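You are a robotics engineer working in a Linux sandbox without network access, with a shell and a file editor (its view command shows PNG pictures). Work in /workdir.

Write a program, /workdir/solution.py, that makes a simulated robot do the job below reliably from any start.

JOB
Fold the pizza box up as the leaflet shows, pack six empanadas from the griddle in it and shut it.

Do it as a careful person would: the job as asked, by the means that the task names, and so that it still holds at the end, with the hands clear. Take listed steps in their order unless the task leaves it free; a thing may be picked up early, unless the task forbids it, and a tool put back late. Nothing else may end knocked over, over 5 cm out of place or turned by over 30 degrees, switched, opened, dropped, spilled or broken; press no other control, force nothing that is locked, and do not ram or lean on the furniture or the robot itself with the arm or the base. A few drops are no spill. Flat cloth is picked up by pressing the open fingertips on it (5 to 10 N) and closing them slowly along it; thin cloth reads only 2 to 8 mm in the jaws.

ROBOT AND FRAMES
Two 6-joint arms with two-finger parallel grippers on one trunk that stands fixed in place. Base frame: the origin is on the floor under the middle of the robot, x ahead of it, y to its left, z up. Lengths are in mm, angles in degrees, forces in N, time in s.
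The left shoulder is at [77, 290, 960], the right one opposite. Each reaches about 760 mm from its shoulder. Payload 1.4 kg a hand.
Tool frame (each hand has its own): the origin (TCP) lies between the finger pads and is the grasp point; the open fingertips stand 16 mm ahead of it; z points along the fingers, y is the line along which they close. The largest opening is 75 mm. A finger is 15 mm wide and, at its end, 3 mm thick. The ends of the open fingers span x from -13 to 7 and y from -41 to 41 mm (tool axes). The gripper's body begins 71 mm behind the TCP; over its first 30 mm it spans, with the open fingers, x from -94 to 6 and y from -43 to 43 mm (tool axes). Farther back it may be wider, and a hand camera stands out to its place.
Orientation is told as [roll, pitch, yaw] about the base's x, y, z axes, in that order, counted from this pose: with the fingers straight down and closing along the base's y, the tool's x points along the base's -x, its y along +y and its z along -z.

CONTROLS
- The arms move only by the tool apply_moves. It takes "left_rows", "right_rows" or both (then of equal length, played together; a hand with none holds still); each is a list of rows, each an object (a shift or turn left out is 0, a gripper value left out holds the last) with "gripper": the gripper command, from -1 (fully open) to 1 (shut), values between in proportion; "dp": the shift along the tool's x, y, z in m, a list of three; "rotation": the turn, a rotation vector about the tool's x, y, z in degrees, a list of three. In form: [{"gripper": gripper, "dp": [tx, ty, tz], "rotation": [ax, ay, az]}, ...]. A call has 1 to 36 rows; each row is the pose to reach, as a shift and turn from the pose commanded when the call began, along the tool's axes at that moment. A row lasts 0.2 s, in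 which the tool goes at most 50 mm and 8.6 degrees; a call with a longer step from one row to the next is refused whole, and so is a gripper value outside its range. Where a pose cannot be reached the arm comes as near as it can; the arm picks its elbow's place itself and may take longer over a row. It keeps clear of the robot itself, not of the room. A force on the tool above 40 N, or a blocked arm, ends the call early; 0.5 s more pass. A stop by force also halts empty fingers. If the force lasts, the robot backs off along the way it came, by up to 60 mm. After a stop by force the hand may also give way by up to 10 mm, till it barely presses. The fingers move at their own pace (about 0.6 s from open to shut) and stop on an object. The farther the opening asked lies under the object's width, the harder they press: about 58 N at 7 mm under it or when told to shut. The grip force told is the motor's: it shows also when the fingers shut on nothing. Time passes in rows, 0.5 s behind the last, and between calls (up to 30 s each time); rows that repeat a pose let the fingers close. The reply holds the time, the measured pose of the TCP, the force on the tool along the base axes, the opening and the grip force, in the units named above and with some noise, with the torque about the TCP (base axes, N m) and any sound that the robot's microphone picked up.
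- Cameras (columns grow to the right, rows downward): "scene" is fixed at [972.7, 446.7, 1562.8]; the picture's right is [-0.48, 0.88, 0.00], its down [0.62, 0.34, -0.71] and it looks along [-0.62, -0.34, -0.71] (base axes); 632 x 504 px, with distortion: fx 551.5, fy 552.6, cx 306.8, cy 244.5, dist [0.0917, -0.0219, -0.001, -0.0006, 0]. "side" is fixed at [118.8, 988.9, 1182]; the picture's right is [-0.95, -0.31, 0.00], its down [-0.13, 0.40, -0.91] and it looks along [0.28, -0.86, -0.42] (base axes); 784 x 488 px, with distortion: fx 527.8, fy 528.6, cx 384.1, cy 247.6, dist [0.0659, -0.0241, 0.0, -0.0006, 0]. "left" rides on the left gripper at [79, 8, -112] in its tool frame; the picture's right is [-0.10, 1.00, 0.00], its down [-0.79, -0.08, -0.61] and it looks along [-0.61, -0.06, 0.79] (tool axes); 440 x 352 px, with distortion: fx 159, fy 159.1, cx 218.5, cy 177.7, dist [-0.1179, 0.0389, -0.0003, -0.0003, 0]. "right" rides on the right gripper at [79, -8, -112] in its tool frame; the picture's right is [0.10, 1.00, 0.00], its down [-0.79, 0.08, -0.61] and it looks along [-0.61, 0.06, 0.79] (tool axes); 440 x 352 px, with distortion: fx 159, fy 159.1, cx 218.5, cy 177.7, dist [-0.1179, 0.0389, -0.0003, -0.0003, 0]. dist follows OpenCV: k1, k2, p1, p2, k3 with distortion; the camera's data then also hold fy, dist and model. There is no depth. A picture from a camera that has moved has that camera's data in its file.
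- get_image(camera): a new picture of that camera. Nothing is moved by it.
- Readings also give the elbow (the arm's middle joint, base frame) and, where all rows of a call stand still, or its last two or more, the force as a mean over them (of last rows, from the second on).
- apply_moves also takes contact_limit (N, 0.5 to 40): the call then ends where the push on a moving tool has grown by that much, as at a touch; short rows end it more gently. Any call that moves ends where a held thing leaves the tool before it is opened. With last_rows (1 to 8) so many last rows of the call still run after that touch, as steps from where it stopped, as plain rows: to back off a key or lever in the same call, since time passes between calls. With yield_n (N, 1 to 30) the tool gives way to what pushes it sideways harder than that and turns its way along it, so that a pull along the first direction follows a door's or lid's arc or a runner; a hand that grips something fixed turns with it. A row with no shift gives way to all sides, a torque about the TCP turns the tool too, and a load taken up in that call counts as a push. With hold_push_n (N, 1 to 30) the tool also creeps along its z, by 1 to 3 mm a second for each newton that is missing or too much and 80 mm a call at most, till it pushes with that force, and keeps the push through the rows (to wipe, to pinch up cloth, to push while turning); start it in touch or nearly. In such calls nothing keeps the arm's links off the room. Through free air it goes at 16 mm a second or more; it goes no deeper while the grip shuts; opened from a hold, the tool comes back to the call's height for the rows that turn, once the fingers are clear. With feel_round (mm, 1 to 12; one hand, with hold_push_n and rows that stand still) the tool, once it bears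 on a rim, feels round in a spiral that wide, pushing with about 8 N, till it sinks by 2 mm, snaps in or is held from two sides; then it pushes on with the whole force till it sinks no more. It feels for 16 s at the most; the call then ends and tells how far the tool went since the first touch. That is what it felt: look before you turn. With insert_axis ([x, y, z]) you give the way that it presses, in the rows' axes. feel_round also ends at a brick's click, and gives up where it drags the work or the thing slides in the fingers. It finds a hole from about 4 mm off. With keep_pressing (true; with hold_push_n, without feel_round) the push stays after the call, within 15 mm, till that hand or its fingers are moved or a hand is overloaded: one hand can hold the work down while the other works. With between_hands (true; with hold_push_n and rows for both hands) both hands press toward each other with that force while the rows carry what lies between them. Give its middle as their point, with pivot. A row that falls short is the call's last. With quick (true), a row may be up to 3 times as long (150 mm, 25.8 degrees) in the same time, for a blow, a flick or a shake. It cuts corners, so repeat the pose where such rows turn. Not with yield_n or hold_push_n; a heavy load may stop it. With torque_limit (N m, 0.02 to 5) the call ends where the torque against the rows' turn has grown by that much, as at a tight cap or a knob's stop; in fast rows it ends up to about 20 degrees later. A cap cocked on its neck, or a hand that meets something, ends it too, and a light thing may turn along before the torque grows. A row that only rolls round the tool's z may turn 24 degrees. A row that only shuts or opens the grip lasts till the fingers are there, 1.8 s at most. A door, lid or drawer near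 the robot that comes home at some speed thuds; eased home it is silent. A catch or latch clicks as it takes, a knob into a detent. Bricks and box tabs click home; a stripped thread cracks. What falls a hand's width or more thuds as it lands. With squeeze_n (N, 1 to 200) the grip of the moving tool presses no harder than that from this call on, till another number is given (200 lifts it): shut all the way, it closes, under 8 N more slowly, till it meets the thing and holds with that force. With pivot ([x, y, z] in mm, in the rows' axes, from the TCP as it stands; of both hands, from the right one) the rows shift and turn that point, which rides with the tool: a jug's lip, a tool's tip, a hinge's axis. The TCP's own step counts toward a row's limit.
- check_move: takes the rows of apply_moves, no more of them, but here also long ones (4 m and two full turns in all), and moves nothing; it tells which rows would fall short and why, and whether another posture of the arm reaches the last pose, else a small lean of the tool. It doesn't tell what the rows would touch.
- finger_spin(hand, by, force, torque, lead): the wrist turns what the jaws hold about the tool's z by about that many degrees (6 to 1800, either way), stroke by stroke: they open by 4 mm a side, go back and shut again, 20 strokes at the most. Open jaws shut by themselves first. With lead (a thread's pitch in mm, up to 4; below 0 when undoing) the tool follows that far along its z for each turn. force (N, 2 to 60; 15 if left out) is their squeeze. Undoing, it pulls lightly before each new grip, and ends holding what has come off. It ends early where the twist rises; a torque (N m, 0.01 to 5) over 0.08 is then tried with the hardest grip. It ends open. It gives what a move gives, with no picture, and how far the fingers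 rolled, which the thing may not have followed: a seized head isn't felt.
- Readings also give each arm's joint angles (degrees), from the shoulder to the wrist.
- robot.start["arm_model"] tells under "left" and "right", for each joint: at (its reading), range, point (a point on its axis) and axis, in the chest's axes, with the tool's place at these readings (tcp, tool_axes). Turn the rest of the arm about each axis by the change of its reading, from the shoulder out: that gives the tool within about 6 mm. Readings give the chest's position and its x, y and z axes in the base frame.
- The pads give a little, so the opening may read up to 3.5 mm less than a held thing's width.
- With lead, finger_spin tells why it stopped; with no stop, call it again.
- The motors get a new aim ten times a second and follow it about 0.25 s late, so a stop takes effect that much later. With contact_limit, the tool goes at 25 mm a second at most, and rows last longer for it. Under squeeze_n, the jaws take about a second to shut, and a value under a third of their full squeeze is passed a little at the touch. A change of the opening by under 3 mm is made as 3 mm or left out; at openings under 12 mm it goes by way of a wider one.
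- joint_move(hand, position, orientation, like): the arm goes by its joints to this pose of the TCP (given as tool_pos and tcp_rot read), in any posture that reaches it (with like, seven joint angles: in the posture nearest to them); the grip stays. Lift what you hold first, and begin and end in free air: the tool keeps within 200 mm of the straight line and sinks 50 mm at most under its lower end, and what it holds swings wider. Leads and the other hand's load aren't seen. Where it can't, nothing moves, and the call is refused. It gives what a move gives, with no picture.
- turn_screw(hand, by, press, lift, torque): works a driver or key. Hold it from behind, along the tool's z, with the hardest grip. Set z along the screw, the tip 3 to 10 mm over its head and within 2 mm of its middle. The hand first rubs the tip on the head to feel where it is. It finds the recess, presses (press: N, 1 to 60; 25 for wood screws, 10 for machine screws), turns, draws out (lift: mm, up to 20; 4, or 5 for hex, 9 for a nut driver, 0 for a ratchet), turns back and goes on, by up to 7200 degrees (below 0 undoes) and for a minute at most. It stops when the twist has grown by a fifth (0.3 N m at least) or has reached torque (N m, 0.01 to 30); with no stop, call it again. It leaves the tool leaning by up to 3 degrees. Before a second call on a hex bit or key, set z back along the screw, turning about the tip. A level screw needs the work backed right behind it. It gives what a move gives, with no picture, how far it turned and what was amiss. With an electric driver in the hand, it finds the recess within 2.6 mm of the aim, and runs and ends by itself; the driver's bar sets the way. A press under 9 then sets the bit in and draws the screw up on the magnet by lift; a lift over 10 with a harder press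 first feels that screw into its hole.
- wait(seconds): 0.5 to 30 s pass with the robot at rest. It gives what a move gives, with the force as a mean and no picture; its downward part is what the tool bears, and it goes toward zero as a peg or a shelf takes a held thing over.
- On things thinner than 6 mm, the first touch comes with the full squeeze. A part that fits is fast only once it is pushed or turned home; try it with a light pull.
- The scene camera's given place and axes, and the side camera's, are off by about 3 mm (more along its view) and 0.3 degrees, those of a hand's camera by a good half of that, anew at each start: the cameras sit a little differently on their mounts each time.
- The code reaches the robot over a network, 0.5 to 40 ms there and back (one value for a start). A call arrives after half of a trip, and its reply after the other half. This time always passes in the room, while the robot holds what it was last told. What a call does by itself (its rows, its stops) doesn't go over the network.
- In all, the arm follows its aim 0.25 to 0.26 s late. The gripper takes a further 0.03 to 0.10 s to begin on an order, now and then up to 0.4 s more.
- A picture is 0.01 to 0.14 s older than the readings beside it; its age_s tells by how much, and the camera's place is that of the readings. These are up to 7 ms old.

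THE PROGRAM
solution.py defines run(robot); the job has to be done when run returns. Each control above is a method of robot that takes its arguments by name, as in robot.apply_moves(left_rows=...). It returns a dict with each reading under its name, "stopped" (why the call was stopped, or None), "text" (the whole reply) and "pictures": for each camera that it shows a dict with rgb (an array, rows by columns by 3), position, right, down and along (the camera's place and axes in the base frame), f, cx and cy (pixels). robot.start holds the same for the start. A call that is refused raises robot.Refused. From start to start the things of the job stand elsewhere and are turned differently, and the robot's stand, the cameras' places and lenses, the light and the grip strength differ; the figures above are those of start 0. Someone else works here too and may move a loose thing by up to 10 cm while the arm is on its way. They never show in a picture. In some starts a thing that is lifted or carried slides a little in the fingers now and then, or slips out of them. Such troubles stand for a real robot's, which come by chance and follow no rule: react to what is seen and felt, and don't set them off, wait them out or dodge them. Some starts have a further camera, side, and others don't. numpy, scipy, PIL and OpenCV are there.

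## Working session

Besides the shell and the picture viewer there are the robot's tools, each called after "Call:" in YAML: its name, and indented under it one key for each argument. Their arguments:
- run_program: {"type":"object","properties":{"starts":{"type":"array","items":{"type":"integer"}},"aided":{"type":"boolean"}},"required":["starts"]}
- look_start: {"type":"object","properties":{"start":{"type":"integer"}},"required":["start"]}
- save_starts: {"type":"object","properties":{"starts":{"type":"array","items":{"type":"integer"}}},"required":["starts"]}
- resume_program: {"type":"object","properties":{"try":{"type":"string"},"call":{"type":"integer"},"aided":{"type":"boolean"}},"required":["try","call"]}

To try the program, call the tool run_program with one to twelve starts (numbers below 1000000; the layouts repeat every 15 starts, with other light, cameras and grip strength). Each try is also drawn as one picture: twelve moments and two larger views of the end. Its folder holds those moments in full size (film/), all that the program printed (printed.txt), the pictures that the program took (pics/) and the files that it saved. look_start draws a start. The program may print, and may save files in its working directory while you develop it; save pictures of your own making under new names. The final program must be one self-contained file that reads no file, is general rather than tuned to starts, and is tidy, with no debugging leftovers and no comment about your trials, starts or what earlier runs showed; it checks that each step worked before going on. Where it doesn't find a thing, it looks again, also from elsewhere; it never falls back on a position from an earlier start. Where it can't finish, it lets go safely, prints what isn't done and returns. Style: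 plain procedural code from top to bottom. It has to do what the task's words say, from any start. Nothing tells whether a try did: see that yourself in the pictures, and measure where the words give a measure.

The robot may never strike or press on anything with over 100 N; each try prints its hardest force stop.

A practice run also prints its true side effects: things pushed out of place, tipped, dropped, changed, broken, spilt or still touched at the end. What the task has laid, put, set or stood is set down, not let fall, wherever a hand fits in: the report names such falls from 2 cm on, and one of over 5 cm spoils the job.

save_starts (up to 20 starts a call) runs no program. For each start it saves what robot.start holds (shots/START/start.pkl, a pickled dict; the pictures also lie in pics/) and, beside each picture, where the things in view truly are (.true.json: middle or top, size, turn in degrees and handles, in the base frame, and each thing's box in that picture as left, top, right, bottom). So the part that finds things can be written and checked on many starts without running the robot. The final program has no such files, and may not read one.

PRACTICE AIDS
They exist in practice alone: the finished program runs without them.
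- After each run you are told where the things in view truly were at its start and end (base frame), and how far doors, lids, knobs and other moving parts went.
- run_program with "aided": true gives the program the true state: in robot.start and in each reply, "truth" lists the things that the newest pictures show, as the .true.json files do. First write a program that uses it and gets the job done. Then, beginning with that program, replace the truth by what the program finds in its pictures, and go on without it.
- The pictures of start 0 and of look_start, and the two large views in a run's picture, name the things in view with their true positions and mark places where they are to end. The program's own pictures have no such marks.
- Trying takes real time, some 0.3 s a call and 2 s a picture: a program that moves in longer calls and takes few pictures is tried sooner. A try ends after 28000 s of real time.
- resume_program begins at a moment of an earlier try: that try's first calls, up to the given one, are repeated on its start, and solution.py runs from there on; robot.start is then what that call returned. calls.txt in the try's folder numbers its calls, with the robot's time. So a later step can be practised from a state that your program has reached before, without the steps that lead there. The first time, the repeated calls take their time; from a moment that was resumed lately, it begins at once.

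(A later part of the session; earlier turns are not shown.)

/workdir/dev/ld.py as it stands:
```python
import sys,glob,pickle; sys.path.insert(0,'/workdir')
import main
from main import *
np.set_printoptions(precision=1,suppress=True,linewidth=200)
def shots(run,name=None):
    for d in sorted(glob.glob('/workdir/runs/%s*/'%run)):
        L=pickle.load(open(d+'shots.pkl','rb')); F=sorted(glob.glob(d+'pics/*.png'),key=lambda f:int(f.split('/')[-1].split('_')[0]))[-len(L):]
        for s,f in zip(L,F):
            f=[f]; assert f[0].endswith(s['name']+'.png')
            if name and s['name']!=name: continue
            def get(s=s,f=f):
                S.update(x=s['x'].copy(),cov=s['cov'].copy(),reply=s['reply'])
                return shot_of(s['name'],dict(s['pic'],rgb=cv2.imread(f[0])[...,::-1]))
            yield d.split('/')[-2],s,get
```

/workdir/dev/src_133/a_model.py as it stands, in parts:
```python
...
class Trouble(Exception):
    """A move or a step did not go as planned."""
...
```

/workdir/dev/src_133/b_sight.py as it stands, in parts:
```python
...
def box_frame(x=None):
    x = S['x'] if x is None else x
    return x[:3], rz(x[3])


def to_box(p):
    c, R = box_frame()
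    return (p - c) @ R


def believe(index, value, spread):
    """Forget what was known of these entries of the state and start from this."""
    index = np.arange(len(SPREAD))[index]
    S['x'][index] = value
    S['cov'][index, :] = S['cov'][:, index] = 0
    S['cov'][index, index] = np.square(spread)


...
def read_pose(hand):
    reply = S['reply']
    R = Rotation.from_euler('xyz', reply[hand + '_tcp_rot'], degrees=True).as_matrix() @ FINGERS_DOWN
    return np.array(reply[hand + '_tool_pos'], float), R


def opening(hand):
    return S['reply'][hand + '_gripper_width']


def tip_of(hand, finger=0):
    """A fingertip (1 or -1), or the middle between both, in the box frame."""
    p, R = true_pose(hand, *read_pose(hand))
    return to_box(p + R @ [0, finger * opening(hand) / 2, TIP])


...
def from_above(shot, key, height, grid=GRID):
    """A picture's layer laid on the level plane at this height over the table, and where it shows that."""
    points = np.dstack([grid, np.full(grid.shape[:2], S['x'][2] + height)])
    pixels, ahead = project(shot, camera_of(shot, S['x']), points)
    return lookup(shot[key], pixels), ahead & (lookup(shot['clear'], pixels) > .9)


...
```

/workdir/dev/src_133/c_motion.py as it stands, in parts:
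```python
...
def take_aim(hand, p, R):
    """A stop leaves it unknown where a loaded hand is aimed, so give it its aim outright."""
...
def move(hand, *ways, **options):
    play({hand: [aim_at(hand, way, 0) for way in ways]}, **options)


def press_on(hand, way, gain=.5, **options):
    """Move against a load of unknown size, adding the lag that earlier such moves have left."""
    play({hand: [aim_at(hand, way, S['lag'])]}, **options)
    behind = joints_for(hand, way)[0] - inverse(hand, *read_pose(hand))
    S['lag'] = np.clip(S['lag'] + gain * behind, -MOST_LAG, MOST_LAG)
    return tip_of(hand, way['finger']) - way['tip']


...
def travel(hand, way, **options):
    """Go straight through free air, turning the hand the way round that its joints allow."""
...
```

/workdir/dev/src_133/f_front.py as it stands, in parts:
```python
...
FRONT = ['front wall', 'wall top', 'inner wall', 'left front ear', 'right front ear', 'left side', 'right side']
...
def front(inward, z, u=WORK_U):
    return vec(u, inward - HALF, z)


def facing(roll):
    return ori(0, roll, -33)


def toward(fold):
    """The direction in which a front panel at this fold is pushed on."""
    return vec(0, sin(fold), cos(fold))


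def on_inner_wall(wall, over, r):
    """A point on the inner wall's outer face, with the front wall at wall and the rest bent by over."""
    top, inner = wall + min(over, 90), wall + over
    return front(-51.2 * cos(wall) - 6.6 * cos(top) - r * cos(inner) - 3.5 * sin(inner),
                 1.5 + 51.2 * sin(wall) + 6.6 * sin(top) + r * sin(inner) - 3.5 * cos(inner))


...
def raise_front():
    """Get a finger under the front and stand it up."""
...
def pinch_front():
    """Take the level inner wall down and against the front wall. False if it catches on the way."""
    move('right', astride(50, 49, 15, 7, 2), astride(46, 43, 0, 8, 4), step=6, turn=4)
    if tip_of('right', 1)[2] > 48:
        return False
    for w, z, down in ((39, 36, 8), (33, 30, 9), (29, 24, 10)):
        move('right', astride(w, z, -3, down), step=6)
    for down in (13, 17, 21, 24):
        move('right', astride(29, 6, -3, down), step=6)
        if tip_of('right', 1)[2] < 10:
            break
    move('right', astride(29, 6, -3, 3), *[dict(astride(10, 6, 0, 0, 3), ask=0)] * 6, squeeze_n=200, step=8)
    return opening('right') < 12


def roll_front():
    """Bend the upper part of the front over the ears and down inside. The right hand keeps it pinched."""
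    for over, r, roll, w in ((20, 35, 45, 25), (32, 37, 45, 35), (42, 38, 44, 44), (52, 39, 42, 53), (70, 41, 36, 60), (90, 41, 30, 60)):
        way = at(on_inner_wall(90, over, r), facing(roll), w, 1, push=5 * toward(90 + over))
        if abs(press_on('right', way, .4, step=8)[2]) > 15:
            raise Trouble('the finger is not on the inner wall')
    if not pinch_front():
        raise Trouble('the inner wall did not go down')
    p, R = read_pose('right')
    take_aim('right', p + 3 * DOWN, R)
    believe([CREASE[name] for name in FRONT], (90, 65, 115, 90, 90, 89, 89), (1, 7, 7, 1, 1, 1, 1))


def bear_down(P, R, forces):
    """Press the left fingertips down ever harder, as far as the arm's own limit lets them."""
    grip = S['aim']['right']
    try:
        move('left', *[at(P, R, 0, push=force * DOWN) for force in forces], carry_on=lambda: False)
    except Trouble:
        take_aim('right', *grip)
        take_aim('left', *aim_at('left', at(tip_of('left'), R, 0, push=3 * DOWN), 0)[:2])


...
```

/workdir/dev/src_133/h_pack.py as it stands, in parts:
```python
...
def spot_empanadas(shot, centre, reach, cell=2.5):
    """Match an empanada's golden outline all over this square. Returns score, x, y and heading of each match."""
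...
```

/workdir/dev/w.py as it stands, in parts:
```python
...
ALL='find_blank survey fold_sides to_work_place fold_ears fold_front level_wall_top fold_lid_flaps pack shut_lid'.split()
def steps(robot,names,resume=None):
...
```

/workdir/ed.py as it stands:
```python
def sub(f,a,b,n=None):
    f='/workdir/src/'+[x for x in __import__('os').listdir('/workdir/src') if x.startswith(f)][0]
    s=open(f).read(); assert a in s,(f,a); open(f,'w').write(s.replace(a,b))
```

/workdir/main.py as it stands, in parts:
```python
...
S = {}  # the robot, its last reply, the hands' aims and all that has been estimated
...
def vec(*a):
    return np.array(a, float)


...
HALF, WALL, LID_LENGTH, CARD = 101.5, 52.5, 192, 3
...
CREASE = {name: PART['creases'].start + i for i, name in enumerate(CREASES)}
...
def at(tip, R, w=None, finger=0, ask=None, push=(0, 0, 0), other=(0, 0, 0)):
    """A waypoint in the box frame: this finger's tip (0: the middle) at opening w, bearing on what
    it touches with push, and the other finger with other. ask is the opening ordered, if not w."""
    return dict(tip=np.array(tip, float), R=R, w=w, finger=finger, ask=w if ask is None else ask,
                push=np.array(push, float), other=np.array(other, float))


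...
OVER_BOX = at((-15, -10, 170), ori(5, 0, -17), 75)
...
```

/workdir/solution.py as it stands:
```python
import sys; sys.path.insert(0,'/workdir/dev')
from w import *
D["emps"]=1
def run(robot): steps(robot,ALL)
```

View /workdir/dev/out/a.png

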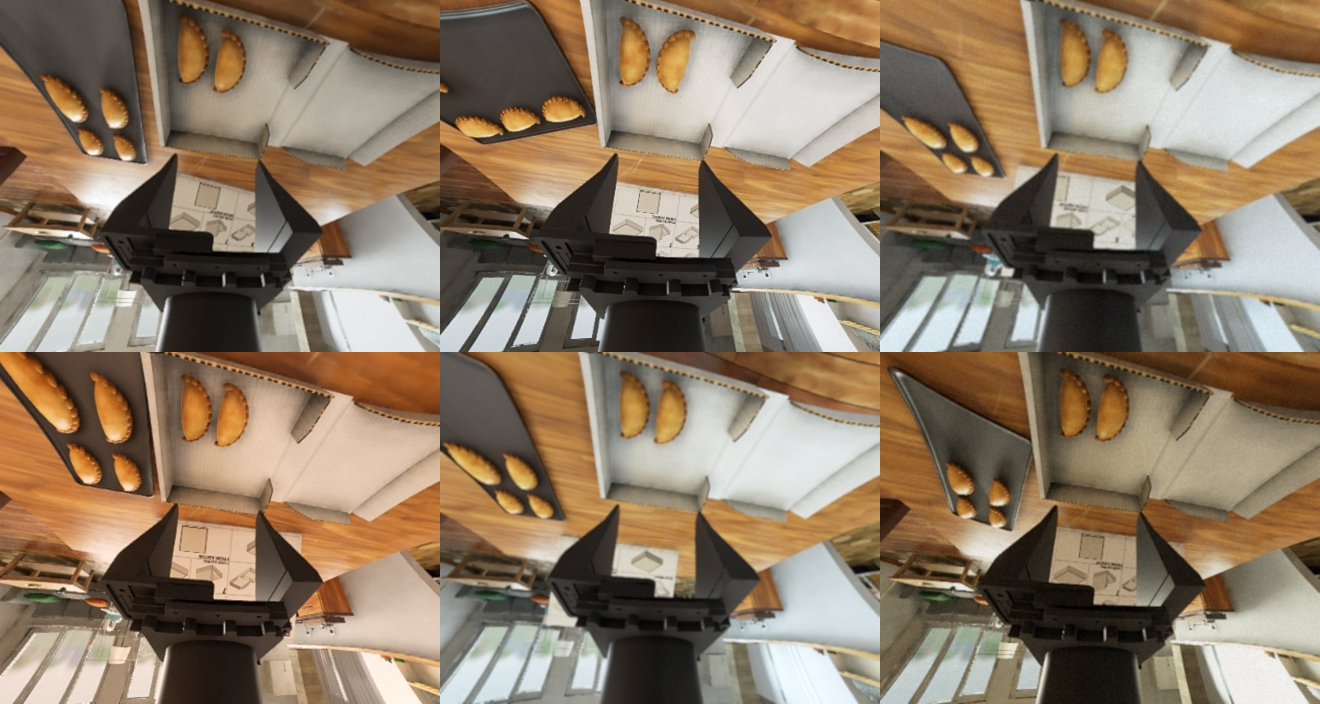

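```bash
cd /workdir; nproc; cat > dev/wb.py <<'E'
import sys; sys.path.insert(0,'/workdir/dev')
from ld import *
from multiprocessing import Pool
cv2.setNumThreads(1)
def card_colour(sh):
    spots=np.stack(np.meshgrid(np.arange(-50,51,5),np.arange(110,141,5),[0]),-1)[:,:,0]@box_frame()[1].T+S['x'][:3]
    rgb,shown=from_above(sh,'rgb',CARD,spots[...,:2])
    return np.median(rgb[shown],0) if shown.any() else None
def one(run):
    out=[]; card=None; last=None
    for d,s,get in shots(run,'right'):
        S.update(x=s['x'].copy(),reply=s['reply'])
        if s['x'][CREASE['lid flap']]<30 or s['x'][CREASE['back wall']]>20: continue
        E=[t for t in s['T'] if t['name']=='empanada']
        tip=tip_of('right')
        if np.linalg.norm(tip-OVER_BOX['tip'])<15:
            sh=get(); c=card_colour(sh); card=c if c is not None else card
            T=[t for t in E if abs(to_box(vec(*t['centre']))[:2]).max()<100]
            if last==len(T) or any(t['centre'][2]>770 for t in T): continue
            last=len(T); kind,centre,reach='box',S['x'][:2],75
        elif card is not None and 150<tip[2] and tip[1]<-130 and len(out)<40:
            sh=get(); p=read_pose('right')[0]
            kind,centre,reach='far',vec(270 if p[0]<380 else 470,p[1]),220
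            T=[t for t in E if abs(vec(*t['centre'][:2])-centre).max()<reach and abs(to_box(vec(*t['centre']))[:2]).max()>100]
        elif card is not None and 25<tip[2]<80 and opening('right')>50 and E:
            sh=get(); c=box_frame()[1]@tip+S['x'][:3]; t=min(E,key=lambda t:np.linalg.norm(t['centre'][:2]-c[:2]))
            if np.linalg.norm(t['centre'][:2]-c[:2])>25: continue
            sh['clear'][3:-3,3:-3]=1; kind,centre,reach,T='near',vec(*t['centre'][:2])+3,40,[t]
        else: continue
        raw=sh['rgb']; res=[]
        for v in range(3):
            gain=[1,vec(200,193,178)/card*(card[1]/193),vec(200,193,178)/card*(card[1]/193)**.3][v]
            sh['rgb']=(raw*gain).astype(np.float32); f=spot_empanadas(sh,centre,reach)
            hits=[]
            for t in T:
                m=[e for e in f if np.linalg.norm(e[1:3]-t['centre'][:2])<18]
                hits.append((m[0][0],*(m[0][1:3]-t['centre'][:2])) if m else (0,np.nan,np.nan))
            false=[e[0] for e in f if all(np.linalg.norm(e[1:3]-t['centre'][:2])>=18 for t in E)]
            res.append((hits,false))
        out.append((d,s['n'],kind,card,res))
    return out
if __name__=='__main__':
    runs=[d.split('/')[-2] for r in sys.argv[1:] for d in sorted(glob.glob('/workdir/runs/%s_*/'%r))]
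    with Pool(4) as p: out=sum(p.map(one,runs,1),[])
    pickle.dump(out,open('/workdir/dev/out/wb.pkl','wb'))
    for kind in ('box','far','near'):
        for v in range(3):
            H=np.array([h for o in out if o[2]==kind for h in o[4][v][0]]); F=np.array([0]+[f for o in out if o[2]==kind for f in o[4][v][1]])
            print(kind,v,len(H),'true pct 0/1/5/25/50',np.round(np.percentile(H[:,0],[0,1,5,25,50]),2).tolist(),'n<.3',(H[:,0]<.3).sum(),'false top',np.round(np.sort(F)[::-1][:6],2).tolist(),'err',np.nanmean(H[:,1:],0),np.nanstd(H[:,1:],0))
E
time python3 dev/wb.py 133 129 124
```

```text
2
Still running in the background as job /tmp/bash_jobs.1000/3dd6f4f439f9 (pid 8210)./workdir/main.py:1454: RuntimeWarning: invalid value encountered in divide
  x, y = np.tensordot(weight.sum(0), grid[i - 1:i + 2, j - 1:j + 2], 2) / weight.sum()
```

```bash
cd /workdir; cat ed.py; cat > /tmp/e1.py <<'E'
from ed import sub
sub('f_','''def astride(w, z, roll, down, inward=5):''','''def raise_hooked_front():
    """A front that was rolled before stands bent like a hook: take it between the open jaws and stand it up."""
    R = facing(45)
    travel('right', at(front(-90, 70), R, 75, -1), squeeze_n=60)
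    move('right', at(front(-90, 30), R, 75, -1), at(front(-40, 30), R, 75, -1),
         at(front(-6, 30), R, 75, -1, push=(0, 3, 0)), step=8)
    S['lag'] = np.zeros(6)


def astride(w, z, roll, down, inward=5):''')
sub('f_','''        move('right', astride(29, 6, -3, down), step=6)
        if tip_of''','''        grip = S['aim']['left']
        try:
            move('right', astride(29, 6, -3, down), step=6)
        except Trouble:  # the finger has met the box's floor
            take_aim('left', *grip)
            take_aim('right', *read_pose('right'))
        if tip_of''')
sub('f_','''    for over, r, roll, w in ((20, 35, 45, 25), (32, 37, 45, 35), (42, 38, 44, 44), (52, 39, 42, 53), (70, 41, 36, 60), (90, 41, 30, 60)):
        way = at(on_inner_wall(90, over, r), facing(roll), w, 1, push=5 * toward(90 + over))
        if abs(press_on('right', way, .4, step=8)[2]) > 15:
            raise Trouble('the finger is not on the inner wall')
''','''    stages = (20, 35, 45, 25), (32, 37, 45, 35), (42, 38, 44, 44), (52, 39, 42, 53), (70, 41, 36, 60), (90, 41, 30, 60)
    for over, r, roll, w in stages[4 * S['hooked']:]:
        way = at(on_inner_wall(90, over, r), facing(roll), w, 1, push=5 * toward(90 + over))
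        if abs(press_on('right', way, .4, step=8)[2]) > 15:
            raise Trouble('the finger is not on the inner wall')
    S['hooked'] = True
''')
sub('f_','''    raise_front()
    roll_front()''','''    if S['hooked']:
        raise_hooked_front()
    else:
        raise_front()
    roll_front()''')
sub('z_','''clicks=0, swung=False,
             worked''','''clicks=0, swung=False,
             hooked=False, worked''')
E
PYTHONPATH=/workdir python3 /tmp/e1.py; sed -n 1,200p dev/w.py
```

```text
def sub(f,a,b,n=None):
    f='/workdir/src/'+[x for x in __import__('os').listdir('/workdir/src') if x.startswith(f)][0]
    s=open(f).read(); assert a in s,(f,a); open(f,'w').write(s.replace(a,b))
"dev wrapper: logging against the truth, saved shots, checkpoints"
import sys,os,time,pickle,copy,traceback; sys.path[:0]=['/workdir']
import numpy as np, main
from main import *
np.set_printoptions(precision=1,suppress=True,linewidth=220)
LOG=open('log.txt','w',buffering=1); T0=time.time(); D=dict(n=0,truth={},prev={},shots=[],emp=[],grid=None)
def plog(*a): print(*a,file=LOG)
SHORT={'left side':'LS','right side':'RS','left front ear':'LFE','right front ear':'RFE','left back ear':'LBE','right back ear':'RBE','front wall':'FW','wall top':'WT','inner wall':'IW','back wall':'BW','lid':'LID','left lid wing':'LW','right lid wing':'RW','lid flap':'LF'}
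def absorb(r):
    T=r.get('truth')
    if not T: return
    D['T']=T
    for t in T:
        if t['name']=='empanada' and D.get('emps'): D['truth']['e']=tuple(sorted((round(a['centre'][0]/4)*4,round(a['centre'][1]/4)*4,round(a['yaw']/5)*5) for a in T if a['name']=='empanada' and a['centre'][0]>500))
        if t['name']=='pizza box': D['truth']['box']=(*[round(a) for a in t['centre']],round(t['yaw']),round(t['tilt']))
        elif 'now' in t and t['name'][10:] in SHORT: D['truth'][SHORT[t['name'][10:]]]=int(round(t['now']))
def changes():
    s=' '.join('%s=%s'%(k,str(v).replace(' ','')) for k,v in D['truth'].items() if D['prev'].get(k,0)!=v); D['prev'].update(D['truth']); return s
class Spy:
    def __init__(s,r): s.r=r; s.start=r.start; s.Refused=r.Refused
    def __getattr__(s,k):
        def f(**a):
            D['n']+=1; r=getattr(s.r,k)(**a); absorb(r)
            if k=='get_image': D['last']=D['n']; return r
            who=[fr.name for fr in traceback.extract_stack() if fr.filename.endswith(('main.py','solution.py','crx.py')) and fr.name not in('play','move','call','press_on','dwell','run')]
            line=[fr.lineno for fr in traceback.extract_stack() if fr.filename.endswith(('main.py','solution.py','crx.py')) and fr.name not in('play','move','call','press_on','dwell','travel')]
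            old=S['reply']; S['reply']=r; t='%d %s:%s '%(D['n'],'/'.join(who[-2:]),line[-1] if line else '')
            for h in HANDS:
                if h+'_rows' in a:
                    q=inverse(h,*read_pose(h)); p,R,P,A=links(h,q); J=np.c_[np.cross(A,(p-P)/1000),A]
                    rw=a[h+'_rows'][-1]; p0,R0=S['aim'][h]; aim=(p0+R0@np.array(rw.get('dp',[0,0,0]))*1000,R0@turned(rw.get('rotation',[0,0,0])))
                    F=np.linalg.solve(J,SPRING*(inverse(h,*aim)-q))[:3]@box_frame()[1]; I=lambda x:str(np.round(x).astype(int).tolist()).replace(' ','')
                    t+='%s%s%s F%s w%.0f/%.0f '%(h[0],I(tip_of(h,-1)),I(tip_of(h,1)) if opening(h)>4 else '',I(F),opening(h),r[h+'_grasp_force'])
            S['reply']=old
            extra=[l.replace('approached as far as the arm can','')[:150] for l in r['text'].split('\n') if l and not l.startswith(('stops so far','clock','left_','right_','chest','left joints','right joints'))]
            plog(('.' if 'travel' in who and not extra else '')+t+changes(),*extra); return r
        return f
def keep(): return {k:copy.deepcopy(v) for k,v in S.items() if k not in('robot','reply')}
def lean(r): return {k:v for k,v in r.items() if k not in('pictures','arm_model')}
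_snap=main.snap
def snap(name):
    s=_snap(name); s['n']=D['last']
    D['shots'].append(dict(n=D['last'],name=name,pic={k:v for k,v in s['picture'].items() if k!='rgb'},reply=lean(S['reply']),x=S['x'].copy(),cov=S['cov'].astype(np.float64),truth=dict(D['truth']),T=D.get('T')))
    return s
main.snap=snap
_fit=main.fit
def fit(shot,*a,**k):
    r=_fit(shot,*a,**k); plog('.  fit',shot['name'],shot.get('n'),'%d/%d'%tuple(r),S['x'][:4]); return r
main.fit=fit
def report(tag=''):
    b=D['truth'].get('box'); x=S['x']
    plog('>> %s t%.0f/%.0f'%(tag,S['reply']['clock'],time.time()-T0),'box %.0f,%.0f,%.0f'%tuple(x[[0,1,3]]),'err',np.round(x[[0,1,3]]-np.array(b)[[0,1,3]]) if b else None,
         ' '.join('%s %.0f(%s)'%(SHORT[n],angle(n),D['truth'].get(SHORT[n])) for n in CREASES if abs(angle(n)-D['truth'].get(SHORT[n],0))>3),changes())
def wrap(name,after=None):
    f=getattr(main,name)
    def g(*a,**k):
        if after is None: plog('==',name,*[x for x in a if isinstance(x,(str,int,float)) or (isinstance(x,np.ndarray) and x.size<4)],*[x['name'] for x in a if isinstance(x,dict) and 'name' in x],k or '')
        try: r=f(*a,**k)
        except Trouble as e: plog('!!',name,str(e)[:100]); raise
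        if after: report('%s%s'%(name,'' if r is None or isinstance(r,(list,dict)) else ' -> %s'%(r,)))
        return r
    setattr(main,name,g)
for n in('look','calibrate','find_blank'):
    if hasattr(main,n): wrap(n,True)
for n in getattr(main,'__dict__').copy():
    if n in 'fold_front shut_lid grip_side drag bring_to crack raise_flap squeeze shove fold_ear sweep_ear hold nudge_left_side crease_front raise_front roll_front pinch_front seat_tabs pack_one draw_nearer lift_lid swing_lid push_lid_up tuck back_off'.split(): wrap(n)
def mark(name):
    plog('MARK',name,D['n']); pickle.dump(dict(S=keep(),D={k:D[k] for k in('n','truth','prev')}),open('mark_%s.pkl'%name,'wb'))
def start(robot,resume=None):
    main.begin(Spy(robot)); absorb(robot.start)
    if resume and robot.start['clock']>1:
        import glob,re
        best=(1e9,)
        for f in glob.glob('/workdir/runs/%s*/log.txt'%resume):
            d=os.path.dirname(f); T={int(l.split()[0]):float(l.split()[1]) for l in open(d+'/calls.txt') if l[0].isdigit()}
            for name,n in re.findall(r'^MARK (\S+) (\d+)',open(f).read(),re.M):
                if int(n) in T:
                    m=pickle.load(open(d+'/mark_%s.pkl'%name,'rb'))
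                    best=min(best,(abs(T[int(n)]-robot.start['clock'])+sum(np.linalg.norm(m['S']['aim'][h][0]-read_pose(h)[0]) for h in HANDS)/20,d,name,n))
        plog('RESUME',best); d=pickle.load(open(best[1]+'/mark_%s.pkl'%best[2],'rb')); S.update(d['S']); S.setdefault('unsure',[]); S.setdefault('worked',set(CREASES)); S.setdefault('tried',[]); S.setdefault('swung',False); D.update(d['D']); return best[2]
def finish():
    pickle.dump(D['shots'],open('shots.pkl','wb')); pickle.dump(keep(),open('state.pkl','wb')); report('END')
ALL='find_blank survey fold_sides to_work_place fold_ears fold_front level_wall_top fold_lid_flaps pack shut_lid'.split()
def steps(robot,names,resume=None):
    at_=start(robot,resume)
    if at_ in names: names=names[names.index(at_)+1:]
    try:
        for n in names:
            main.persist(getattr(main,n)) if isinstance(n,str) else n()
            if isinstance(n,str): mark(n)
    except Exception as e:
        plog('!!!!',traceback.format_exc()[-600:] if not isinstance(e,Trouble) else e); print('FAILED',str(e)[:100])
    finish()
```

```bash
cd /workdir; cat > /tmp/e1.py <<'E'
from ed import sub
sub('f_','''    for over, r, roll, w in stages[4 * S['hooked']:]:
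        way =''','''    for over, r, roll, w in stages[4 * S['hooked']:]:
        S['hooked'] = over > 45
        way =''')
sub('f_','''    S['hooked'] = True
''','')
E
PYTHONPATH=/workdir python3 /tmp/e1.py; sed -i "s/S.setdefault('swung',False);/S.setdefault('swung',False); S.setdefault('hooked',False);/" dev/w.py; cat /tmp/bash_jobs.1000/3dd6f4f439f9/stdout; cat /tmp/bash_jobs.1000/3dd6f4f439f9/rc; ./build; cat dry; cat > solution.py <<'E'
import sys; sys.path.insert(0,'/workdir/dev')
from w import *
_p=main.pinch_front; N=[0]
def p():
    r=_p(); N[0]+=1
    if N[0]==1: raise Trouble('forced')
    return r
main.pinch_front=p
def run(robot): steps(robot,ALL[:7],resume="133")
E
```

```text
2
#!/usr/bin/env python3
"dry RUN MARK step... : run steps against a perfect mock; report reach, arm gap, shelf, and travel through card"
import sys,os,pickle,glob,traceback,collections; sys.path[:0]=['/workdir','/workdir/dev']; os.chdir('/workdir/dev/out')
import numpy as np, main, clear
from main import *
from builtins import print
np.set_printoptions(precision=0,suppress=True,linewidth=200)
d=pickle.load(open(glob.glob('/workdir/runs/%s*/mark_%s.pkl'%(sys.argv[1],sys.argv[2]))[0],'rb')); S.update(d['S']); S.setdefault('unsure',[]); S.setdefault('worked',set()); S.setdefault('tried',[]); S.setdefault('swung',False)
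P=dict(S['aim']); Wd={'left':75.,'right':75.}; bad=collections.OrderedDict(); T=[0,0,0]
def where(): return '/'.join('%s:%d'%(f.name,f.lineno) for f in traceback.extract_stack() if f.filename.endswith('main.py') and f.name not in('play','move','call','press_on','aim_at'))[-70:]
def note(kind,v,extra=''):
    k=(where(),kind)
    if k not in bad or v<bad[k][0]: bad[k]=(v,extra)
def rep():
    r=dict(stopped=None,text='I heard: click, click' if 'seat_tabs' in where() else '',clock=0)
    for h,(p,R) in P.items(): r.update({h+'_tool_pos':p,h+'_tcp_rot':Rotation.from_matrix(R@FINGERS_DOWN).as_euler('xyz',degrees=True),h+'_gripper_width':Wd[h],h+'_grasp_force':3,h+'_joint angles':0})
    return r
def handpts(h):
    p,R=true_pose(h,*P[h]); w=Wd[h]/2
    F=np.vstack([main.FINGERS+[0,s*w,16] for s in(-1,1)]+[[[x,y,z] for x in(-94,-45,6) for y in(-43,0,43) for z in(-71,-101)],[[95,y,-112] for y in(-20,20)]])
    return p+F@R.T
class Mock:
    def apply_moves(s,**k):
        P0=dict(P); n=max(len(k.get(h+'_rows',[])) for h in P0); T[0]+=1; T[1]+=n*.2+.5
        for i in range(n):
            for h in P0:
                if h+'_rows' in k:
                    r=k[h+'_rows'][i]; p,R=P0[h]; old=P[h]; P[h]=(p+R@r['dp']*1000,R@turned(r['rotation']))
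                    assert np.linalg.norm(old[0]-P[h][0])<50 and np.linalg.norm(turn_of(old[1].T@P[h][1]))<8.6,where()
                    if 'gripper' in r: Wd[h]=(Wd[h] if 'crack' in where() else 8 if 'pinch' in where() or 'seat' in where() else 2.5 if Wd[h]>1 and 'travel' not in where() else 0) if r['gripper']==1 else 37.5*(1-r['gripper'])
                    q=inverse(h,*P[h])
                    if room(q)<1: note('room '+h,room(q),q)
                    if 'travel' in where():
                        X=handpts(h)
                        if X[:,2].min()<S['x'][2]+35: note('low '+h,X[:,2].min()-S['x'][2])
                        for name,(A,t) in panel_frames(S['x']).items():
                            pl=SLABS[name][0]; dd=(((X-t)@A)@pl[:,:3].T-pl[:,3]).max(1).min()
                            if dd<10: note('card %s %s'%(h,name),dd)
            b=[clear.balls(h,*P[h]) for h in P0]; g=clear.gap(*b); sh=min(map(clear.shelf,b))
            if g<28: note('gap',g,[to_box(P[h][0]) for h in P0])
            if '_start4' in sys.argv[1] or '_start19' in sys.argv[1] or '_start34' in sys.argv[1]:
                for h,bb in zip(P0,b):
                    X=np.vstack([handpts(h),bb]); r=np.r_[np.zeros(len(X)-len(bb)),clear.RAD[clear.KIND]*(clear.KIND!=3)*(clear.KIND!=4)*(clear.KIND!=0)]; t=(X[:,:2]-(655,285))@(-.682,.731)
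                    dd=np.hypot(np.maximum(0,-t),np.maximum(0,666+.27*(X[:,2]-740)-X[:,:2]@(.731,.682)))-r
                    if dd.min()<25: note('leaflet '+h,dd.min(),X[dd.argmin()])
                    cc=np.linalg.norm((P[h][0]+P[h][1]@main.CAMERA-SHOULDER[h])[:2])
                    if cc<115: note('camera '+h,cc)
            if sh<15: note('shelf',sh,[P[h][0] for h in P0])
        return rep()
    Refused=KeyError
    def joint_move(s,**k): return rep()
    def wait(s,seconds): T[1]+=seconds; return rep()
S['robot']=Mock(); S['reply']=rep()
_lag=main.lag_for
def lag_for(hand,q,F,M):
    l=_lag(hand,q,F,M)
    if room(q+l)<0 and abs(l).max()>0: note('loaded room '+hand,room(q+l),q+l)
    return 0*l
main.lag_for=lag_for
def look(hand,views,loose={},reach=0):
    for v in views:
        if reaches(hand,v): travel(hand,v); T[2]+=1
        else: note('view unreachable',0,joints_for(hand,v)[0])
main.look=look; main.calibrate=lambda h,v: look(h,list(v))
def seta(n,a): S['x'][CREASE[n]]=a
def after(name,g):
    if not hasattr(main,name): return
    f=getattr(main,name)
    def w(*a,**k): r=f(*a,**k); g(*a,**k); return r
    setattr(main,name,w)
after('crack',lambda f,e: seta(f['name'],17)); after('squeeze',lambda f,top: seta(f['name'],92 if 'wing' in f['name'] else 82))
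after('raise_flap',lambda f,goal,roll,s: seta(f['name'],(56 if 'flap' in f['name'] else 72) if s else 35))
after('sweep_ear',lambda h,s,e,*a: seta(SIDE_NAME[s]+EAR_NAME[e],93)); after('crease_front',lambda: seta('front wall',8))
after('raise_front',lambda: seta('front wall',90))
exec(open('/workdir/dev/dry_more.py').read())
for a in sys.argv[3:]:
    try: exec(a,vars(main)) if not a.isidentifier() else getattr(main,a)()
    except Trouble as e: print('TROUBLE',e,traceback.format_exc()[-500:]); break
    print(a,'calls %d, %.0f s, pictures %d'%tuple(T),'box',S['x'][[0,1,3]])
for (w,k),(v,e) in bad.items(): print(w,k,'%.0f'%v,e)
cat: /tmp/bash_jobs.1000/3dd6f4f439f9/rc: No such file or directory
```

Call:
resume_program:
  try: "133_start92"
  call: 197
  aided: true

```text
start 92: the program ran to its end; ended at 581 s after 111 calls; force stops 0; side effects: wj box right side is still touched; picture: runs/134_start92/film.png
truly, at the start (base frame, mm): pizza box middle [396.0, 88.0, 741.0], turned 26.0 degrees; empanada middle [447.0, -205.0, 757.0], turned 10.0 degrees; pizza box inside top [395.0, 90.0, 743.0], turned 26.0 degrees; empanada middle [454.0, -283.0, 757.0], turned 3.0 degrees; empanada middle [242.0, -224.0, 757.0], turned 9.0 degrees; empanada middle [345.0, -214.0, 757.0], turned 2.0 degrees; empanada middle [351.0, -292.0, 757.0], turned 11.0 degrees; empanada middle [249.0, -301.0, 757.0], turned 0.0 degrees; pizza box left side middle [282.0, 31.0, 741.0], turned to 0.0 degrees (shut 90.0, open 0.0); pizza box left front ear middle [339.0, -83.0, 741.0], turned to -0.0 degrees (shut 90.0, open 0.0); pizza box left back ear middle [226.0, 145.0, 741.0], turned to 0.0 degrees (shut 90.0, open 0.0); griddle middle [348.0, -255.0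, 745.0], turned -85.0 degrees; pizza box front wall middle [453.0, -26.0, 741.0], turned to -0.0 degrees (shut 90.0, open 0.0); pizza box back wall middle [339.0, 202.0, 741.0], turned to -0.0 degrees (shut 90.0, open 0.0); pizza box wall top middle [465.0, -52.0, 741.0], turned to -0.0 degrees (shut 90.0, open 0.0); pizza box inner wall middle [478.0, -77.0, 741.0], turned to 0.0 degrees (shut 90.0, open 0.0)
truly, at the end (base frame, mm): pizza box middle [382.0, 185.0, 741.0], turned 6.0 degrees; empanada middle [447.0, -205.0, 757.0], turned 10.0 degrees; pizza box inside top [382.0, 186.0, 743.0], turned 6.0 degrees; empanada middle [454.0, -283.0, 757.0], turned 3.0 degrees; empanada middle [242.0, -224.0, 757.0], turned 9.0 degrees; empanada middle [345.0, -214.0, 757.0], turned 2.0 degrees; empanada middle [351.0, -292.0, 757.0], turned 11.0 degrees; empanada middle [249.0, -301.0, 757.0], turned 0.0 degrees; pizza box left front ear middle [316.0, 78.0, 772.0], turned to 88.0 degrees (shut 90.0, open 0.0); pizza box right back ear middle [444.0, 287.0, 766.0], turned to 95.1 degrees (shut 90.0, open 0.0); pizza box inner wall middle [394.0, 73.0, 799.0], turned to 71.4 degrees (shut 90.0, open 0.0); pizza box front wall middle [394.0, 67.0, 761.0], turned to 50.6 degrees (shut 90.0, open 0.0); pizza box wall top middle [396.0, 51.0, 784.0], turned to 30.4 degrees (shut 90.0, open 0.0); pizza box right side middle [482.0, 195.0, 767.0], turned to 92.0 degrees (shut 90.0, open 0.0); pizza box left side middle [276.0, 173.0, 767.0], turned to 79.6 degrees (shut 90.0, open 0.0); pizza box back wall middle [368.0, 311.0, 741.0], turned to 0.0 degrees (shut 90.0, open 0.0)
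truly, parts that move: pizza box left side turns from 90 (shut) to 0 (open) degrees: 0 at the start, 0 to 135.5 on the way, 79.6 at the end; pizza box left front ear turns from 90 (shut) to 0 (open) degrees: -0 at the start, -1.5 to 154.9 on the way, 88 at the end; pizza box left back ear turns from 90 (shut) to 0 (open) degrees: 0 at the start, -1.6 to 167.2 on the way, 94.8 at the end; pizza box front wall turns from 90 (shut) to 0 (open) degrees: -0 at the start, -0 to 90.6 on the way, 50.6 at the end; pizza box back wall turns from 90 (shut) to 0 (open) degrees: -0 at the start, -3 to 0.4 on the way, 0 at the end; pizza box wall top turns from 90 (shut) to 0 (open) degrees: -0 at the start, -0 to 57.7 on the way, 30.4 at the end; pizza box inner wall turns from 90 (shut) to 0 (open) degrees: 0 at the start, 0 to 122.7 on the way, 71.4 at the end; pizza box right side turns from 90 (shut) to 0 (open) degrees: 0 at the start, 0 to 136.1 on the way, 92 at the end
FAILED the finger is not on the inner wall
```

```bash
cd /workdir; ./lg 134_start92 "== roll_front" XXXX 170 | head -70; cat /tmp/bash_jobs.1000/3dd6f4f439f9/stdout
```

```text
== roll_front 
227 roll_front:1337 r[-35,-106,76][-35,-88,94] F[5,7,-3] w25/0 LFE=91 FW=90 WT=12 IW=10
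228 roll_front:1337 r[-34,-103,67][-35,-79,92] F[4,6,-3] w35/0 LFE=93 WT=21 IW=13
229 roll_front:1337 r[-34,-103,58][-34,-72,88] F[4,5,-5] w44/0 LFE=94 WT=31
230 roll_front:1337 r[-33,-105,48][-33,-66,84] F[2,4,-5] w53/1 LFE=96 WT=39
231 roll_front:1337 r[-33,-107,37][-33,-58,72] F[5,4,-7] w60/1 WT=44 IW=29
232 roll_front:1337 r[-31,-110,25][-31,-58,55] F[6,5,-8] w60/2 LS=82 WT=42 IW=55
== pinch_front 
233 pinch_front:1313 r[-35,-99,32][-36,-53,33] F[3,8,-4] w46/4 LS=84 LFE=93 WT=38 IW=88
234 pinch_front:1317 r[-34,-100,33][-34,-62,32] F[3,10,-7] w38/3 box=(402,178,741,7,0) LS=85 LFE=92 WT=36 IW=99 row2 LEFT
237 pinch_front:1317 r[-36,-98,32][-36,-61,31] F[3,9,-6] w37/2 
238 pinch_front:1317 r[-34,-100,33][-35,-66,32] F[-2,2,-10] w34/1 box=(402,178,742,7,0) LFE=91 IW=104 row2 LEFT
241 pinch_front:1317 r[-36,-98,31][-37,-67,30] F[-1,2,-10] w32/3 LS=86
242 pinch_front:1317 r[-34,-100,30][-34,-72,28] F[1,4,-12] w28/4 box=(402,178,742,7,0) LFE=91 WT=38 IW=112 RFE=92 row2 LEFT
245 pinch_front:1317 r[-36,-98,26][-36,-70,25] F[2,6,-11] w28/4 
246 pinch_front:1321 r[-37,-98,6][-37,-70,5] F[2,7,-14] w28/3 LS=87 WT=39 IW=118 RFE=90
247 pinch_front:1327 r[-34,-97,8][-34,-88,8] F[0,-2,-1] w8/49 box=(402,180,741,7,0) LFE=90 FW=91 WT=57 IW=123
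!! roll_front forced
!! fold_front forced
== back_off 
== fold_front 
>> look t464/536 box 388,175,9 err [-6.  2.  1.] WT 0(30) IW 0(71) 
== bring_to [393. 183.   8.] 
== grip_side 
262 grip_side:1251 l[100,72,23] F[2,-1,-2] w2/25 box=(396,173,741,8,0) RS=91 RFE=88
263 pin_box:1275 l[96,73,18] F[-2,-1,-20] w2/57 box=(395,174,742,8,0) RS=92 RFE=89
265 raise_hooked_front:1301 r[-30,-109,33][-30,-56,86] F[4,7,-3] w75/0 box=(395,174,741,8,0) LFE=90 FW=79 IW=69
== roll_front 
266 roll_front:1337 r[-53,-119,12][-51,-69,44] F[4,3,0] w60/0 box=(393,175,741,8,0) LFE=88 FW=52 WT=31 IW=71
!! roll_front the finger is not on the inner wall
!! fold_front the finger is not on the inner wall
== back_off 
== fold_front 
>> look t511/592 box 380,181,8 err [-7.  3.  1.] WT 0(31) IW 0(71) 
== bring_to [393. 183.   8.] 
== grip_side 
281 grip_side:1251 l[100,74,19] F[1,-1,1] w2/25 box=(388,179,742,7,0) RS=91 RFE=88
282 pin_box:1275 l[96,71,13] F[-11,3,-17] w2/57 box=(388,179,741,7,0) RS=92 RFE=89
284 raise_hooked_front:1301 r[-30,-109,35][-31,-56,88] F[4,7,-4] w75/1 LFE=92 FW=82 WT=29 IW=68
== roll_front 
285 roll_front:1337 r[-52,-122,14][-50,-71,46] F[5,5,-3] w60/0 box=(386,180,741,7,0) LFE=88 FW=51 WT=31 IW=71
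!! roll_front the finger is not on the inner wall
!! fold_front the finger is not on the inner wall
== back_off 
== fold_front 
>> look t558/646 box 374,183,7 err [-7.  0. -0.] WT 0(31) IW 0(71) 
== bring_to [393. 183.   8.] 
== grip_side 
304 grip_side:1251 l[101,74,22] F[-1,-1,-1] w2/25 box=(383,184,742,7,0) RS=91 RFE=88
305 pin_box:1275 l[97,72,16] F[-11,2,-19] w2/57 box=(383,184,741,7,0) RS=92 RFE=89
307 raise_hooked_front:1301 r[-30,-108,34][-31,-56,88] F[5,8,-3] w75/0 LFE=91 FW=79 WT=30 IW=69
== roll_front 
308 roll_front:1337 r[-52,-121,15][-50,-70,46] F[5,4,-3] w60/0 box=(382,185,741,6,0) LFE=88 FW=51 IW=71
!! roll_front the finger is not on the inner wall
!! fold_front the finger is not on the inner wall
!!!! the finger is not on the inner wall
>> END t581/675 box 374,183,7 err [-8. -2.  1.] RS 80(92) WT 0(30) IW 0(71) 
2
```

```bash
cd /workdir; cat > /tmp/e1.py <<'E'
from ed import sub
sub('f_','''    R = facing(45)
    travel('right', at(front(-90, 70), R, 75, -1), squeeze_n=60)
    move('right', at(front(-90, 30), R, 75, -1), at(front(-40, 30), R, 75, -1),
         at(front(-6, 30), R, 75, -1, push=(0, 3, 0)), step=8)
    S['lag'] = np.zeros(6)
''','''    R, inward = facing(45), (0, 5, 0)
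    travel('right', at(front(-90, 70), R, 75, -1), squeeze_n=60)
    move('right', at(front(-90, 30), R, 75, -1), at(front(-40, 30), R, 75, -1), at(front(-2, 30), R, 75, -1, push=inward),
         at(front(-2, 30), R, 62, -1, push=inward), at(front(-2, 30), facing(25), 50, -1, push=inward, other=3 * DOWN), step=8)
''')
sub('f_','''    """Bend the upper part of the front over the ears and down inside. The right hand keeps it pinched."""
    stages = (20, 35, 45, 25), (32, 37, 45, 35), (42, 38, 44, 44), (52, 39, 42, 53), (70, 41, 36, 60), (90, 41, 30, 60)
    for over, r, roll, w in stages[4 * S['hooked']:]:
''','''    """Bend the upper part of the front over the ears."""
    for over, r, roll, w in ((20, 35, 45, 25), (32, 37, 45, 35), (42, 38, 44, 44), (52, 39, 42, 53), (70, 41, 36, 60), (90, 41, 30, 60)):
''')
sub('f_','''    if not pinch_front():
        raise Trouble('the inner wall did not go down')
    p, R = read_pose('right')
    take_aim('right', p + 3 * DOWN, R)
    believe([CREASE[name] for name in FRONT], (90, 65, 115, 90, 90, 89, 89), (1, 7, 7, 1, 1, 1, 1))
''','')
sub('f_','''        raise_front()
    roll_front()
''','''        raise_front()
        roll_front()
    pinch_front()
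''')
sub('f_','''    """Take the level inner wall down and against the front wall. False if it catches on the way."""''','''    """Take the level inner wall down and against the front wall, and keep both pinched."""''')
sub('f_','''    if tip_of('right', 1)[2] > 48:
        return False
''','''    if tip_of('right', 1)[2] > 48:
        raise Trouble('the inner wall caught on the way down')
''')
sub('f_','''    return opening('right') < 12
''','''    if opening('right') > 12:
        raise Trouble('the inner wall did not go down')
    p, R = read_pose('right')
    take_aim('right', p + 3 * DOWN, R)
    believe([CREASE[name] for name in FRONT], (90, 65, 115, 90, 90, 89, 89), (1, 7, 7, 1, 1, 1, 1))
''')
# order: roll_front right after raise_front
s=open('/workdir/src/f_front.py').read()
i=s.index('def roll_front'); j=s.index('def bear_down'); blk=s[i:j]; s=s[:i]+s[j:]
k=s.index('def raise_hooked_front'); s=s[:k]+blk+s[k:]
open('/workdir/src/f_front.py','w').write(s)
E
PYTHONPATH=/workdir python3 /tmp/e1.py; ./build; sed -n '/^def raise_front/,/^def bear_down/p' src/f_front.py; cat /tmp/bash_jobs.1000/3dd6f4f439f9/stdout; ps aux | grep wb.py | head
```

```text
def raise_front():
    """Get a finger under the front and stand it up."""
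    fold, R, low = np.clip(angle('front wall'), 8, 20), facing(45), 6
    believe(CREASE['front wall'], 50, 10)

    def under(t):
        return front(-108 * cos(t) + 7.7, max(low, 108 * sin(t) - 12.7))

    travel('right', at(front(-128, 70), R, 0), squeeze_n=60)
    move('right', at(front(-128, low + 2), R, 0), at(under(fold), R, 0), step=12)
    move('right', *[at(under(t), R, 0, push=toward(t) * min(3, (t - fold) / 4)) for t in np.linspace(fold, 45, 6)], step=8)
    S['lag'] = np.zeros(6)
    for wall, w in ((58, 0), (72, 0), (88, 15)):
        press_on('right', at(on_inner_wall(wall, 10, 35), R, w, 1, push=3 * toward(wall + 10)), step=8)


def roll_front():
    """Bend the upper part of the front over the ears."""
    for over, r, roll, w in ((20, 35, 45, 25), (32, 37, 45, 35), (42, 38, 44, 44), (52, 39, 42, 53), (70, 41, 36, 60), (90, 41, 30, 60)):
        S['hooked'] = over > 45
        way = at(on_inner_wall(90, over, r), facing(roll), w, 1, push=5 * toward(90 + over))
        if abs(press_on('right', way, .4, step=8)[2]) > 15:
            raise Trouble('the finger is not on the inner wall')


def raise_hooked_front():
    """A front that was rolled before stands bent like a hook: take it between the open jaws and stand it up."""
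    R, inward = facing(45), (0, 5, 0)
    travel('right', at(front(-90, 70), R, 75, -1), squeeze_n=60)
    move('right', at(front(-90, 30), R, 75, -1), at(front(-40, 30), R, 75, -1), at(front(-2, 30), R, 75, -1, push=inward),
         at(front(-2, 30), R, 62, -1, push=inward), at(front(-2, 30), facing(25), 50, -1, push=inward, other=3 * DOWN), step=8)


def astride(w, z, roll, down, inward=5):
    """The inner fingertip at height z, the other finger against the outside of the front wall."""
    return at(front(w * cos(roll) - 2.5, z), facing(roll), w, 1, push=down * DOWN, other=(0, inward, 0))


def pinch_front():
    """Take the level inner wall down and against the front wall, and keep both pinched."""
    move('right', astride(50, 49, 15, 7, 2), astride(46, 43, 0, 8, 4), step=6, turn=4)
    if tip_of('right', 1)[2] > 48:
        raise Trouble('the inner wall caught on the way down')
    for w, z, down in ((39, 36, 8), (33, 30, 9), (29, 24, 10)):
        move('right', astride(w, z, -3, down), step=6)
    for down in (13, 17, 21, 24):
        grip = S['aim']['left']
        try:
            move('right', astride(29, 6, -3, down), step=6)
        except Trouble:  # the finger has met the box's floor
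            take_aim('left', *grip)
            take_aim('right', *read_pose('right'))
        if tip_of('right', 1)[2] < 10:
            break
    move('right', astride(29, 6, -3, 3), *[dict(astride(10, 6, 0, 0, 3), ask=0)] * 6, squeeze_n=200, step=8)
    if opening('right') > 12:
        raise Trouble('the inner wall did not go down')
    p, R = read_pose('right')
    take_aim('right', p + 3 * DOWN, R)
    believe([CREASE[name] for name in FRONT], (90, 65, 115, 90, 90, 89, 89), (1, 7, 7, 1, 1, 1, 1))


def bear_down(P, R, forces):
2
agent     8346  0.0  0.0   4320  2652 ?        S    15:36   0:00 grep wb.py
```

Call:
resume_program:
  try: "133_start92"
  call: 197
  aided: true

```text
start 92: the program ran to its end; ended at 655 s after 181 calls; force stops 0; side effects: none; picture: runs/135_start92/film.png
truly, at the start (base frame, mm): pizza box middle [396.0, 88.0, 741.0], turned 26.0 degrees; empanada middle [447.0, -205.0, 757.0], turned 10.0 degrees; pizza box inside top [395.0, 90.0, 743.0], turned 26.0 degrees; empanada middle [454.0, -283.0, 757.0], turned 3.0 degrees; empanada middle [242.0, -224.0, 757.0], turned 9.0 degrees; empanada middle [345.0, -214.0, 757.0], turned 2.0 degrees; empanada middle [351.0, -292.0, 757.0], turned 11.0 degrees; empanada middle [249.0, -301.0, 757.0], turned 0.0 degrees; pizza box left side middle [282.0, 31.0, 741.0], turned to 0.0 degrees (shut 90.0, open 0.0); pizza box left front ear middle [339.0, -83.0, 741.0], turned to -0.0 degrees (shut 90.0, open 0.0); pizza box left back ear middle [226.0, 145.0, 741.0], turned to 0.0 degrees (shut 90.0, open 0.0); griddle middle [348.0, -255.0, 745.0], turned -85.0 degrees; pizza box front wall middle [453.0, -26.0, 741.0], turned to -0.0 degrees (shut 90.0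, open 0.0); pizza box back wall middle [339.0, 202.0, 741.0], turned to -0.0 degrees (shut 90.0, open 0.0); pizza box wall top middle [465.0, -52.0, 741.0], turned to -0.0 degrees (shut 90.0, open 0.0); pizza box inner wall middle [478.0, -77.0, 741.0], turned to 0.0 degrees (shut 90.0, open 0.0)
truly, at the end (base frame, mm): pizza box middle [392.0, 169.0, 742.0], turned 5.0 degrees; empanada middle [447.0, -205.0, 757.0], turned 10.0 degrees; pizza box inside top [392.0, 171.0, 743.0], turned 5.0 degrees; empanada middle [454.0, -283.0, 757.0], turned 3.0 degrees; empanada middle [242.0, -224.0, 757.0], turned 9.0 degrees; empanada middle [345.0, -214.0, 757.0], turned 2.0 degrees; empanada middle [351.0, -292.0, 757.0], turned 11.0 degrees; empanada middle [249.0, -301.0, 757.0], turned 0.0 degrees; pizza box wall top middle [401.0, 71.0, 793.0], turned to 86.4 degrees (shut 90.0, open 0.0); pizza box inner wall middle [401.0, 75.0, 768.0], turned to 92.8 degrees (shut 90.0, open 0.0); pizza box front wall middle [402.0, 68.0, 767.0], turned to 89.4 degrees (shut 90.0, open 0.0); pizza box left front ear middle [329.0, 65.0, 767.0], turned to 89.6 degrees (shut 90.0, open 0.0); pizza box right front ear middle [474.0, 78.0, 767.0], turned to 89.6 degrees (shut 90.0, open 0.0); pizza box left side middle [291.0, 160.0, 767.0], turned to 89.1 degrees (shut 90.0, open 0.0); pizza box right side middle [494.0, 179.0, 767.0], turned to 89.1 degrees (shut 90.0, open 0.0); pizza box left back ear middle [310.0, 258.0, 767.0], turned to 94.0 degrees (shut 90.0, open 0.0)
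truly, parts that move: pizza box left side turns from 90 (shut) to 0 (open) degrees: 0 at the start, 0 to 89.1 on the way, 89.1 at the end; pizza box left front ear turns from 90 (shut) to 0 (open) degrees: -0 at the start, -0 to 96.5 on the way, 89.6 at the end; pizza box left back ear turns from 90 (shut) to 0 (open) degrees: 0 at the start, 0 to 95.3 on the way, 94 at the end; pizza box front wall turns from 90 (shut) to 0 (open) degrees: -0 at the start, -0 to 90.6 on the way, 89.4 at the end; pizza box back wall turns from 90 (shut) to 0 (open) degrees: -0 at the start, -2.9 to 0.1 on the way, -0 at the end; pizza box wall top turns from 90 (shut) to 0 (open) degrees: -0 at the start, -0 to 87.3 on the way, 86.4 at the end; pizza box inner wall turns from 90 (shut) to 0 (open) degrees: 0 at the start, 0 to 122.8 on the way, 92.8 at the end; pizza box right back ear turns from 90 (shut) to 0 (open) degrees: 95.6 at the start, 91.3 to 95.6 on the way, 91.3 at the end
```

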